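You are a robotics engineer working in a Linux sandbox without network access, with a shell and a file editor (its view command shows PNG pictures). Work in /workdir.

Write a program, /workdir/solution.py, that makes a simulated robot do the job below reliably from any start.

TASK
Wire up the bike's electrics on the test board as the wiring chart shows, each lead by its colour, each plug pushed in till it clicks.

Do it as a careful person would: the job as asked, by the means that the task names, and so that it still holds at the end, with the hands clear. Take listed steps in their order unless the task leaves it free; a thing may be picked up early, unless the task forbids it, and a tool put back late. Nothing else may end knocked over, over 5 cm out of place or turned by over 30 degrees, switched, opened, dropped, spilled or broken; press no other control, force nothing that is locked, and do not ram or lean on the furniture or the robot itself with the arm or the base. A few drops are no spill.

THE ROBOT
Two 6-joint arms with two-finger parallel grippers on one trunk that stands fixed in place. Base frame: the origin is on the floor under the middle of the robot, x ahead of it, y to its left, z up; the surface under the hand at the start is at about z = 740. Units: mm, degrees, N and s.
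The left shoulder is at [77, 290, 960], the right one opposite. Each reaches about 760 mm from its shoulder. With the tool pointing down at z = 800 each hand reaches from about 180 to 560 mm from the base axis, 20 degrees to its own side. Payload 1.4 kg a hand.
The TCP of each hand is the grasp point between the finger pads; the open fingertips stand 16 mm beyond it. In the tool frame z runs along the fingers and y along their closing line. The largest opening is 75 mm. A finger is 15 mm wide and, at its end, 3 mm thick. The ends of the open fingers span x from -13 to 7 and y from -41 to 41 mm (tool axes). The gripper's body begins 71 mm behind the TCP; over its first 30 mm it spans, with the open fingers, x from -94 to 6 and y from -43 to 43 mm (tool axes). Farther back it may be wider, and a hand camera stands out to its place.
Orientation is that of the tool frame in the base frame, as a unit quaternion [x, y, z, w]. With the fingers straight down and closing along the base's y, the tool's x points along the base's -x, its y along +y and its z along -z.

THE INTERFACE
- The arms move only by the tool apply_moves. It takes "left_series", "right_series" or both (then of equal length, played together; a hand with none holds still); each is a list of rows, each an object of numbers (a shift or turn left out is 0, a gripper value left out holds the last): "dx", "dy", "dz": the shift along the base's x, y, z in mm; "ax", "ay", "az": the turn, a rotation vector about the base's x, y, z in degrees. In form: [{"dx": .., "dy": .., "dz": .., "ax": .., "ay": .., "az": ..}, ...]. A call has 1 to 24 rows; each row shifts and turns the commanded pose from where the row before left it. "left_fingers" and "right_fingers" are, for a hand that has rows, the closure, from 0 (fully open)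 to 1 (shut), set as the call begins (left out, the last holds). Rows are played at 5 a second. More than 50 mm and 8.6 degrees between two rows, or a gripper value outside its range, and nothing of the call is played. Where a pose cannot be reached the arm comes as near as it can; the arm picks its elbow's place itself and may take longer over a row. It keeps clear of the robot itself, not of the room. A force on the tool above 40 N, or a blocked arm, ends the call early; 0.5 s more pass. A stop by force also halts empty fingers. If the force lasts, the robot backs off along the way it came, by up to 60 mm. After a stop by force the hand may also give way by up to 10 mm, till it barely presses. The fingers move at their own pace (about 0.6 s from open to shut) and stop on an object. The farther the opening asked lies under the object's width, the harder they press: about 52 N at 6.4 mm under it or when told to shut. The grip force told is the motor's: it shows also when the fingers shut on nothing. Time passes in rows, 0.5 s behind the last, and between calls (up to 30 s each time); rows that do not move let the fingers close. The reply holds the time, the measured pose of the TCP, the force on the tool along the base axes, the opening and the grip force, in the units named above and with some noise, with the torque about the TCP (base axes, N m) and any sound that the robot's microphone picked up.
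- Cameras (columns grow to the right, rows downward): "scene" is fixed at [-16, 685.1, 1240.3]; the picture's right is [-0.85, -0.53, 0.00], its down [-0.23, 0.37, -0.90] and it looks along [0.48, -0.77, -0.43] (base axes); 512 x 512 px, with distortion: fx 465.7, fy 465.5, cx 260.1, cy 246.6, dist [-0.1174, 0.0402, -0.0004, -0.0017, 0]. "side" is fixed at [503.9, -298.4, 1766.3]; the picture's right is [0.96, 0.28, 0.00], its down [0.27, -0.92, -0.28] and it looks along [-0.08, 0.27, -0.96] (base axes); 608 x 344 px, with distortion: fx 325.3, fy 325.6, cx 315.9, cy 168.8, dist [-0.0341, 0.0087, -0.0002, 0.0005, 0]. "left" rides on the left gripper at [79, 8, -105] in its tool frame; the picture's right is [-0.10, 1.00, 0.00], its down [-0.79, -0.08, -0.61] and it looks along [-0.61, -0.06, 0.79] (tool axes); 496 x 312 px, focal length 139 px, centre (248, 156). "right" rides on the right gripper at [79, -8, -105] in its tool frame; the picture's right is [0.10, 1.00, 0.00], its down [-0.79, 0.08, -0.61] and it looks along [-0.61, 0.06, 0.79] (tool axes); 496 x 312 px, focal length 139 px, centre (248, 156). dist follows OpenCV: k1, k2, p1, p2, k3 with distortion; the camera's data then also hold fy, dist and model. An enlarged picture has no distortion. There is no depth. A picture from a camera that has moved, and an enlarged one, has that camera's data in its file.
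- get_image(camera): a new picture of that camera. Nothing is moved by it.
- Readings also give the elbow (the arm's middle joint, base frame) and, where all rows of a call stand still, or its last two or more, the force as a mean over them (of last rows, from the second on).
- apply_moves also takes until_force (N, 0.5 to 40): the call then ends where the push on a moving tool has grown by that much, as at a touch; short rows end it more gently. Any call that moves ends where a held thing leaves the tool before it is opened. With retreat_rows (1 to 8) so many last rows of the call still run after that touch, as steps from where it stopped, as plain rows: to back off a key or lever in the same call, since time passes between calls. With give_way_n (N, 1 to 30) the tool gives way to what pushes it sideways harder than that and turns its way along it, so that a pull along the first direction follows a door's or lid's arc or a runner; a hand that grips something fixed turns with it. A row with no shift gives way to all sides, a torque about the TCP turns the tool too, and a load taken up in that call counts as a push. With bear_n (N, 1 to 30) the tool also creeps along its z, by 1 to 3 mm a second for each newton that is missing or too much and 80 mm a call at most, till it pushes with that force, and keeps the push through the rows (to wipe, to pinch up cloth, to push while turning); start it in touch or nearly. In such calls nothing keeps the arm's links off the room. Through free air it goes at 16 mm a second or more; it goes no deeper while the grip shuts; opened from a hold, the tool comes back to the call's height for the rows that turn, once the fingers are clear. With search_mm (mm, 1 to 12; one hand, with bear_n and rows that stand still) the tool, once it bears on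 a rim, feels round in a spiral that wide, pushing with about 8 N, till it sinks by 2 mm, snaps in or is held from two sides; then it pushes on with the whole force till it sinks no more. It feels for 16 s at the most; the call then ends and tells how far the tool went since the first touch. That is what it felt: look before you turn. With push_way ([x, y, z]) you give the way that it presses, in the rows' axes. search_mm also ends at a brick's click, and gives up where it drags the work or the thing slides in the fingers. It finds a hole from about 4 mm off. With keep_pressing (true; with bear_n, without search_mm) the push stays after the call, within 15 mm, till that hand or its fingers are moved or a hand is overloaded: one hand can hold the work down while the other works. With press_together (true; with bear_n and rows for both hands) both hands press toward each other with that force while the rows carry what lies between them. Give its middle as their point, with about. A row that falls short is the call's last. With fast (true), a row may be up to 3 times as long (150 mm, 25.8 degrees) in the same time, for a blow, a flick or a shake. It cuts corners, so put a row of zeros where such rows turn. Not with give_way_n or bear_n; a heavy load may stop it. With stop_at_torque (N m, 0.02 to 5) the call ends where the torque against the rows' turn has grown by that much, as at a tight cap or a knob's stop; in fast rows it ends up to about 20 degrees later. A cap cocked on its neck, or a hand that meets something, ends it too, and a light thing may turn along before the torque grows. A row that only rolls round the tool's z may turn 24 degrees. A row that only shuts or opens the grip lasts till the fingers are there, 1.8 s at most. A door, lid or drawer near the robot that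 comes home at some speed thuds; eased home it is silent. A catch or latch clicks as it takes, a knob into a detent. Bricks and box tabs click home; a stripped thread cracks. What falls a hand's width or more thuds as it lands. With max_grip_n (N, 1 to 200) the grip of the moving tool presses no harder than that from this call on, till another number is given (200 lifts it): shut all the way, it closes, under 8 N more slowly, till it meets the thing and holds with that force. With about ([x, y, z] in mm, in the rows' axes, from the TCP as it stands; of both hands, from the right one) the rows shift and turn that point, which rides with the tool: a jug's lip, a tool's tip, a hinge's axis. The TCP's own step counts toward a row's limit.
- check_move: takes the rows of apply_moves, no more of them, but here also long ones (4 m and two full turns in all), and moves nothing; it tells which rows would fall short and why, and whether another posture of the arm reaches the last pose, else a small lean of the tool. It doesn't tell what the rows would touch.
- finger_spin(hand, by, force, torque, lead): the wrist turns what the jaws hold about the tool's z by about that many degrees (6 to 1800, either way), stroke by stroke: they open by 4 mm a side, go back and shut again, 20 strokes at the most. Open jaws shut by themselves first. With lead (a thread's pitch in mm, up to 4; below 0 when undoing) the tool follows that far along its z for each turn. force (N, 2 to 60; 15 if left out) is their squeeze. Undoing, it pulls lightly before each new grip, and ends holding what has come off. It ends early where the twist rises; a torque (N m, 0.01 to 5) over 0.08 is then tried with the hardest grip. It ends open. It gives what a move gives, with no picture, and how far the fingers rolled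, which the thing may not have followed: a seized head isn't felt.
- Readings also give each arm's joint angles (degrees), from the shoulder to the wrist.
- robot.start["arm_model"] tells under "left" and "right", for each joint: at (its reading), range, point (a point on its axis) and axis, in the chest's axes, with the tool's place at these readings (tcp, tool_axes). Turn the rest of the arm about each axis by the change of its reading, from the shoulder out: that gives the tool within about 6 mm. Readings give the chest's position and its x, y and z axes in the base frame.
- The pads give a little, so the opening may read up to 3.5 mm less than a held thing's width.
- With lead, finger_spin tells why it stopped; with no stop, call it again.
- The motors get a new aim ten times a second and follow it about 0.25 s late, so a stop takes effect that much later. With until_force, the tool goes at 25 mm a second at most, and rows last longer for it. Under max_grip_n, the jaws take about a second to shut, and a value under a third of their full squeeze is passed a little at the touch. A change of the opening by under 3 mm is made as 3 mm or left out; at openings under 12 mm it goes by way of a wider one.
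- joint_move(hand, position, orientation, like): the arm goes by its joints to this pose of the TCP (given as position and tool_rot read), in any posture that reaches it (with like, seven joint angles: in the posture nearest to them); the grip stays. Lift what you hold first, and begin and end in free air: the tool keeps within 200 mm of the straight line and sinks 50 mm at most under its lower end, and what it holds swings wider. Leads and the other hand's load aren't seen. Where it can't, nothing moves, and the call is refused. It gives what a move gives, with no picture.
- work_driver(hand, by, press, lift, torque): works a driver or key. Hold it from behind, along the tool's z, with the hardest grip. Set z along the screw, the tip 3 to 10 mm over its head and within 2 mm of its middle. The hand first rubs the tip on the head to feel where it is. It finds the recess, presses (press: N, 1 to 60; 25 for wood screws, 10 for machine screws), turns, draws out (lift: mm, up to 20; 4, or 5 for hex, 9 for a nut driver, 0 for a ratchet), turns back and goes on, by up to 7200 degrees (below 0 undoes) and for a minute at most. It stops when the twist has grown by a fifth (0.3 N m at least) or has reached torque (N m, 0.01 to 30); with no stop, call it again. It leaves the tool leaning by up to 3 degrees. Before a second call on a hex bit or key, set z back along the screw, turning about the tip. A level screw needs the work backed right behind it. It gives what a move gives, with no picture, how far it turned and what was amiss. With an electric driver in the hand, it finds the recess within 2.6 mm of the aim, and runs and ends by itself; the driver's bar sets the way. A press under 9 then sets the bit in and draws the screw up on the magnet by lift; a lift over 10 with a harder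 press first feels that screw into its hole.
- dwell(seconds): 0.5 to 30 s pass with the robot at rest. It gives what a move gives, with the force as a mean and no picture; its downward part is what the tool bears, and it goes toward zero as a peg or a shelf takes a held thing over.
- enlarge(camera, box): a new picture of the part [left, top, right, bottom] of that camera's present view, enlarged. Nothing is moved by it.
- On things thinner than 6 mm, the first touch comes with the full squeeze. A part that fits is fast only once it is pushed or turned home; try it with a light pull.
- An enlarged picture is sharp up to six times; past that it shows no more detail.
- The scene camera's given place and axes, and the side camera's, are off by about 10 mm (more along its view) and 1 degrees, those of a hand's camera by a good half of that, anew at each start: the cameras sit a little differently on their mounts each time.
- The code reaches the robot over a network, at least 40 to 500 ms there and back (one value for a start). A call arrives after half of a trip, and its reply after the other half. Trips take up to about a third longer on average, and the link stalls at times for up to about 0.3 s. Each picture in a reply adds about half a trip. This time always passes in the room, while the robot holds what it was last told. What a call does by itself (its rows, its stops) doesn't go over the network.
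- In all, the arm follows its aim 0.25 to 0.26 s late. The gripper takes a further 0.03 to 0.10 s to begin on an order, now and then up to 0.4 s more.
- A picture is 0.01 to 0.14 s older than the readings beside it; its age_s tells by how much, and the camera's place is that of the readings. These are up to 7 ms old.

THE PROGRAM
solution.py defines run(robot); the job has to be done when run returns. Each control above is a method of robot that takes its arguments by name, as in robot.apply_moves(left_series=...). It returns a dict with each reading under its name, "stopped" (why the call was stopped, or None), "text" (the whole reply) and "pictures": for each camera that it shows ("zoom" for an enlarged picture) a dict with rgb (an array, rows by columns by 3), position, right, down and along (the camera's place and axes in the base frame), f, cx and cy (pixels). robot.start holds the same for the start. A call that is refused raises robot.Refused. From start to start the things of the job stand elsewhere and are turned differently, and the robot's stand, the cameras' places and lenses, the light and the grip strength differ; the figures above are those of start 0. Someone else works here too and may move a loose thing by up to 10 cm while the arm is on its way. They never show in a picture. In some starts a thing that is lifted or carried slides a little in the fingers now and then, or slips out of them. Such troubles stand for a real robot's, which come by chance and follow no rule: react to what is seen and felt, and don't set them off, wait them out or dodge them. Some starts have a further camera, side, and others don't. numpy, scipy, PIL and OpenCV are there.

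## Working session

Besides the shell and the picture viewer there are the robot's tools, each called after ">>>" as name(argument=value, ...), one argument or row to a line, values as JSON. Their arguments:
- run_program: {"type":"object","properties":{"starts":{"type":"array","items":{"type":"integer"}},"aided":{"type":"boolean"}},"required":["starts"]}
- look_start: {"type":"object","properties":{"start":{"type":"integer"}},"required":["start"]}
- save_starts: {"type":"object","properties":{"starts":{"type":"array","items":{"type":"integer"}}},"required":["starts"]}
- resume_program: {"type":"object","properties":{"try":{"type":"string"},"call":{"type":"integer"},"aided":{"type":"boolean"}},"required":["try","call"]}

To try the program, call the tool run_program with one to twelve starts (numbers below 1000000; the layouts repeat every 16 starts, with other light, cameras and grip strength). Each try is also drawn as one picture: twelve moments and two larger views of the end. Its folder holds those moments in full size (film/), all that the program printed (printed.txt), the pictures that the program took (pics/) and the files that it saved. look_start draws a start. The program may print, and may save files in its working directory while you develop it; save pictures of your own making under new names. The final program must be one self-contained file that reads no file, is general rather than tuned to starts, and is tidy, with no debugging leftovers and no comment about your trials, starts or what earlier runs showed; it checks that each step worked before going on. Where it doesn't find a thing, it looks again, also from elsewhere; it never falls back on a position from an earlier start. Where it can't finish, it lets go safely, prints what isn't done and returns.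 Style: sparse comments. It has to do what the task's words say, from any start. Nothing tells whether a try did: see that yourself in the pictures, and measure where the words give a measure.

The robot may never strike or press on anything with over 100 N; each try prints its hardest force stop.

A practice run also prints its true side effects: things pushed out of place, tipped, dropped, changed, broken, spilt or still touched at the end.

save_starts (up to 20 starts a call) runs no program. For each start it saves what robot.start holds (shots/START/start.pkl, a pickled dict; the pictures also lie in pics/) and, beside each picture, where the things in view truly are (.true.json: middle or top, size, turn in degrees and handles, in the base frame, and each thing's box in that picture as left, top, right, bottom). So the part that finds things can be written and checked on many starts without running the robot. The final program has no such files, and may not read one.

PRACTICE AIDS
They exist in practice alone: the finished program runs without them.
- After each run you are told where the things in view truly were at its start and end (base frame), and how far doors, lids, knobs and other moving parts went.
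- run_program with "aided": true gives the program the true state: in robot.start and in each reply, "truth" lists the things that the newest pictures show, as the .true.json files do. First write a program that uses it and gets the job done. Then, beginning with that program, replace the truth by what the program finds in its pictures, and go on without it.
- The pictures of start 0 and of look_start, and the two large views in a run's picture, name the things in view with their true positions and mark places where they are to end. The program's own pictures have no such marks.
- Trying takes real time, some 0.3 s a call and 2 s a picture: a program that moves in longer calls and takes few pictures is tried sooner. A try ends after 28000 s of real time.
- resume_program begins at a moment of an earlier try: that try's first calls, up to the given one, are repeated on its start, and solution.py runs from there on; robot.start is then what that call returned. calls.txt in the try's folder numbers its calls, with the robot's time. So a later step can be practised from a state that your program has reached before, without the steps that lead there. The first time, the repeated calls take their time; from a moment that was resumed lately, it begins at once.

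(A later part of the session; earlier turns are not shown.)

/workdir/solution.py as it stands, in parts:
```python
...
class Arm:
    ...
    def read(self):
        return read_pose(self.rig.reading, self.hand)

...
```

View /workdir/v/a.png

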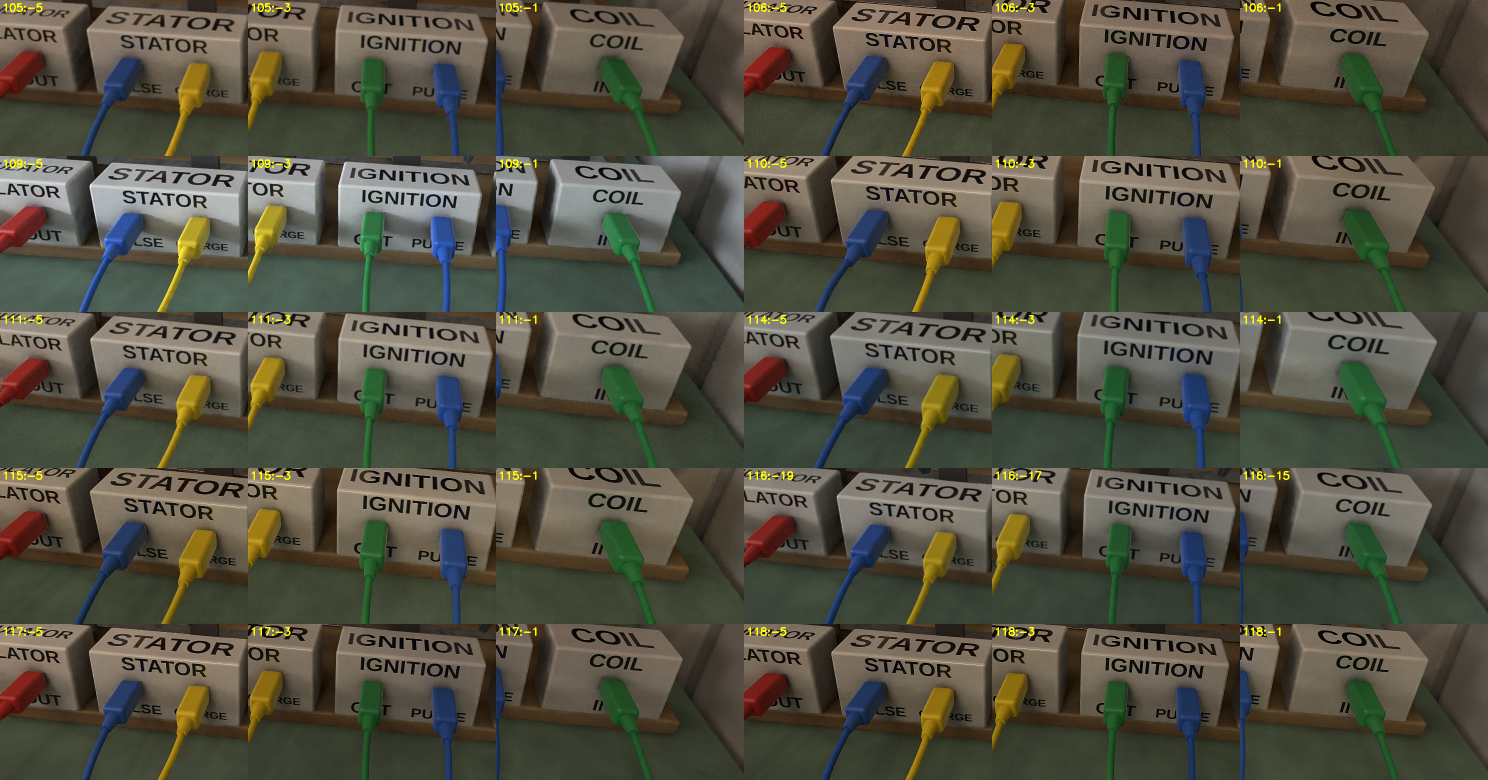

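```bash
cd /workdir && sed -n 886,945p solution.py; grep -n -E "popped|snap|heard|def check|self\.done|self\.seated|self\.filled" solution.py; sed -n 1290,1418p solution.py
```

```text
        for _ in range(2):
            if not self.rig.send({self: [np.zeros(6)] * 4}, **{self.hand + '_fingers': 1 - opening / 75}):
                break

    def push(self, start, point, direction, loads, dip=0.):
        """Presses a point of the tool along a direction and a little downward, in spite of the soft wrist. Tells if it clicked.

        A load is a force, a step ahead, and a pitch and a yaw about the point.
        """
        pivot, left, path = apply(start, point), np.cross(UP, direction), []
        for force, ahead, pitch, yaw in loads:
            axes = rot(np.radians(pitch * left + yaw * UP))
            base = pose(pivot + axes @ (start[:3, 3] - pivot) + ahead * direction, axes @ start[:3, :3])
            q, _ = self.chain.solve(base, self.q)
            points, axes, now = self.chain.joints(q)
            torque = np.cross(axes, apply(now, point) - points) @ (direction - dip * UP) * force / 1000
            path.append(self.chain.forward(q + torque / self.STIFFNESS) @ inverse(now) @ base)
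        self.rig.send({self: rows_through([self.aim] + path, 49) + [np.zeros(6)] * (1 + (len(path) < 20))})
        return 'snap' in self.rig.heard and 'pop' not in self.rig.heard


def rows_through(path, pace):
    rows = []
    for start, end in zip(path, path[1:]):
        gap = difference(end, start)
        count = int(max(np.linalg.norm(gap[:3]) / pace, np.linalg.norm(gap[3:]) / 8.3)) + 1
        rows += [gap / count] * count
    return rows


class Rig:
    """The robot's two arms and its latest reading."""

    def __init__(self, robot):
        self.robot, self.reading = robot, robot.start
        self.arms = [Arm(self, hand) for hand in HANDS]
        self.wall, self.heard, self.popped = -np.inf, '', False

    def send(self, steps, **options):
        """Plays rows. Returns why they were cut short, if they were."""
        self.heard = ''
        for first in range(0, max(len(rows) for rows in steps.values()), 24):
            part = {arm: rows[first:first + 24] for arm, rows in steps.items()}
            series = {arm.hand + '_series': [dict(zip(('dx', 'dy', 'dz', 'ax', 'ay', 'az'), map(float, row))) for row in rows]
                      for arm, rows in part.items()}
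            try:
                self.reading = self.robot.apply_moves(**series, **options)
            except self.robot.Refused as refusal:
                raise Trouble(str(refusal))
            self.heard += str(self.reading.get('heard'))
            self.popped |= 'pop' in self.heard
            hitch = self.reading['stopped'] or next((key for key in self.reading if 'out of reach' in key), None)
            for arm, rows in part.items():
                for row in rows:
                    arm.aim = displaced(arm.aim, row)
                if hitch:
                    arm.aim = arm.read
            if hitch:
                return hitch
        return None
904:        return 'snap' in self.rig.heard and 'pop' not in self.rig.heard
922:        self.wall, self.heard, self.popped = -np.inf, '', False
926:        self.heard = ''
935:            self.heard += str(self.reading.get('heard'))
936:            self.popped |= 'pop' in self.heard
1095:        self.chart, self.filled, self.held = None, set(), None
1285:        self.world.sight(view, 6, self.filled)
1324:                self.filled.add(socket)
1341:        self.filled.add(socket)
1352:            self.filled.discard(socket)
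1365:        seen, share = self.seated_plug(arm.look_at(plug[:3, 3], 26), socket)
1382:        start, popped = arm.read, self.rig.popped
1388:                self.rig.popped = popped
1389:                self.filled.discard(socket)
1391:        self.rig.popped = True
1415:        return [i for i in self.sockets_of(colour) if i not in self.filled]
1497:    def check(self):
1499:        self.rig.popped, shortfalls = False, collections.defaultdict(list)
1501:            sockets, y = sorted(self.filled.intersection(group)), self.world.sockets()[group, 1].mean()
1508:                plug, _ = self.seated_plug(arm.look_at(self.home(socket)[:3, 3], 28), socket)
1571:        lanes = [self.world.sockets()[i, 1] for i in self.sockets_of(colour) if i in self.filled]
1648:            if first < socket < second and self.filled >= {first, second}:
1654:        socket, = self.filled.intersection(self.sockets_of(colour))
1732:                if self.rig.popped or not self.open_colours():
        """How far the held plug's pin is in a hole."""
        return (apply(arm.tool @ self.held, PIN_TIP) - hole) @ way(self.world.facing)

    def drive(self, arm, hole, pushes):
        """Pushes a plug that has entered its socket, bearing down the more the hand rides up. Tells if it clicked."""
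        pin, ahead, start = apply(self.held, PIN_TIP), way(self.world.facing), arm.read
        first, dip = apply(arm.tool, pin) - hole, DIP
        for loads in pushes:
            clicked = arm.push(start, pin, ahead, loads, dip)
            now = apply(arm.tool, pin) - hole
            if clicked:
                return True
            if max(first @ ahead, now @ ahead + 1) < 4:
                break
            dip = np.clip(.03 + .035 * now[2], -.1, .22)
        return False

    def plug_in(self, arm, socket):
        """Feels the held plug into a socket and pushes it home. Tells if it clicked."""
        hole, held = self.sight(arm, socket), self.held
        pin, ahead = apply(held, PIN_TIP), way(self.world.facing)
        hits = 0
        arm.move(self.facing(hole, 12, held), pace=10)
        for number, (left, up) in enumerate(((0, 0), (0, 2), (0, -2), (2, 0), (-2, 0), (0, 4))):
            aim = hole + left * way(self.world.facing + 90) + up * UP
            arm.settle(self.facing(aim, 11, held))
            for gap in (7.5, 4.5, 1.5, -1.5):
                arm.glide(self.facing(aim, gap, held))
            clicked = arm.push(arm.aim, pin, ahead, PROBE, DIP)
            reached = apply(arm.tool, pin) - hole
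            depth, astray = reached @ ahead, np.linalg.norm(reached) > 15
            if not clicked and not astray and depth > (2.3 if number == 0 else .5):
                clicked, hits = self.drive(arm, aim, PUSHES), hits + 1
            if clicked:
                self.filled.add(socket)
                self.let_go(arm)
                return True
            self.still_holds(arm)
            with contextlib.suppress(Lagging):
                arm.move(self.facing(hole, 12, held), pace=10)
            if self.depth(arm, hole) > 0:
                return self.regrip(arm, socket)
            if astray or depth < -3 or hits == 2:
                break
        arm.move(self.facing(hole, 25, held), pace=10)
        return False

    def regrip(self, arm, socket):
        """Lets go of a plug that is jammed in its socket, so that it straightens, and pushes it afresh. Tells if it clicked."""
        arm.move(arm.tool, pace=10)
        self.let_go(arm)
        self.filled.add(socket)
        if self.press_home(arm, socket, PUSHES[:2]):
            return True
        self.unplug(arm, socket)
        return False

    def seated_plug(self, view, socket):
        """The plug in a socket and how well it fits; if the hole shows instead, the socket is taken for empty."""
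        hole, home = self.world.sockets()[socket], self.home(socket)
        spots = find_holes(view, HOLE_RADIUS * view.scale(hole) * np.array([.7, .85, 1]))
        if len(spots) and np.linalg.norm(spots - view.project(hole), axis=1).min() < 4 * view.scale(hole):
            self.filled.discard(socket)
            return None, 0.
        return fit_plug([view], self.chart[socket], home, seated_in(home), 4.)

    def take_seated(self, arm, socket):
        """Grips a plug in its socket."""
        def beside(plug, back):
            return plug @ inverse(HELD) @ pose([0, 0, -back], np.eye(3))

        self.use(arm)
        plug = self.home(socket)
        arm.travel(beside(plug, 60), opening=OPENING + 3, still=0)
        arm.move(beside(plug, 28), pace=15)
        seen, share = self.seated_plug(arm.look_at(plug[:3, 3], 26), socket)
        if seen is None:
            raise Trouble(f'the {self.chart[socket]} plug has come out')
        if share > .5:
            plug = shifted(plug, seen[:3, 3] - plug[:3, 3])
        arm.glide(beside(plug, 0), pace=7)
        arm.settle(beside(plug, 0))
        self.close_on(arm, plug)

    def press_home(self, arm, socket, pushes):
        self.take_seated(arm, socket)
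        clicked = self.drive(arm, self.world.sockets()[socket], pushes)
        self.let_go(arm)
        return clicked

    def unplug(self, arm, socket):
        self.take_seated(arm, socket)
        start, popped = arm.read, self.rig.popped
        for loads in PULLS:
            arm.push(start, apply(self.held, PIN_TIP), -way(self.world.facing), loads)
            if not 10.5 < arm.opening < 13.6:
                break
            if self.depth(arm, self.world.sockets()[socket]) < -4:
                self.rig.popped = popped
                self.filled.discard(socket)
                return
        self.rig.popped = True
        arm.move(arm.tool, pace=10)
        self.let_go(arm)
        raise Trouble(f'the {self.chart[socket]} plug did not come out')


BENCH_BOX = [100, 0, 396, 186]
LANE = 95.
MOVES = 90
GROUPS = [range(0, 4), range(3, 8), range(6, 11), range(9, 14)]


class Bench(Hands):
    """Keeps track of the loose plugs, the cords and the free room."""

    def __init__(self, robot):
        super().__init__(robot)
        self.loose, self.missed, self.looked = [], [], None
        self.map = {name: np.zeros(MAP_POINTS.shape[:2], np.float32) for name in COLOURS + ['mat']}

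    def sockets_of(self, colour):
        return [i for i, name in enumerate(self.chart) if name == colour]

    def open_sockets(self, colour):
        return [i for i in self.sockets_of(colour) if i not in self.filled]

    def open_colours(self):
        return [colour for colour in COLOURS if self.open_sockets(colour)]
```

View /workdir/runs/058_start107/film.png

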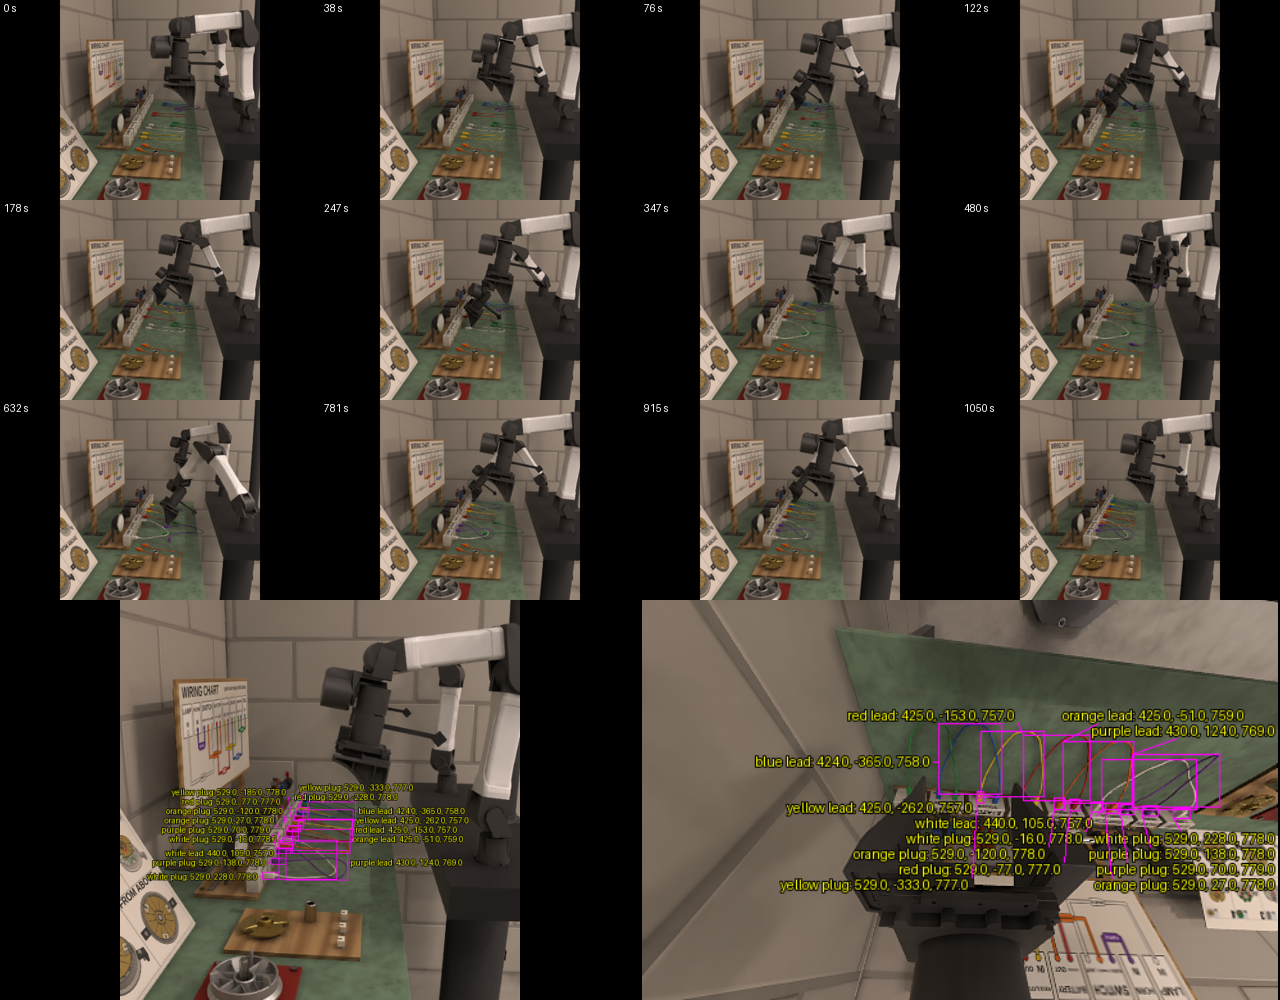

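```bash
cd /workdir && md5sum solution.py runs/058_start107/solution.py runs/057_start94/solution.py && python3 -c "import ast;ast.parse(open('solution.py').read());print('ok')" && grep -n -E "open\(|imread|imwrite|pickle|np\.load|truth" solution.py; cat runs/058_start*/printed.txt | sort | uniq -c
```

```text
43863d64058c1c15d08177e264292484  solution.py
43863d64058c1c15d08177e264292484  runs/058_start107/solution.py
43863d64058c1c15d08177e264292484  runs/057_start94/solution.py
ok
     12 All leads are plugged in.
```

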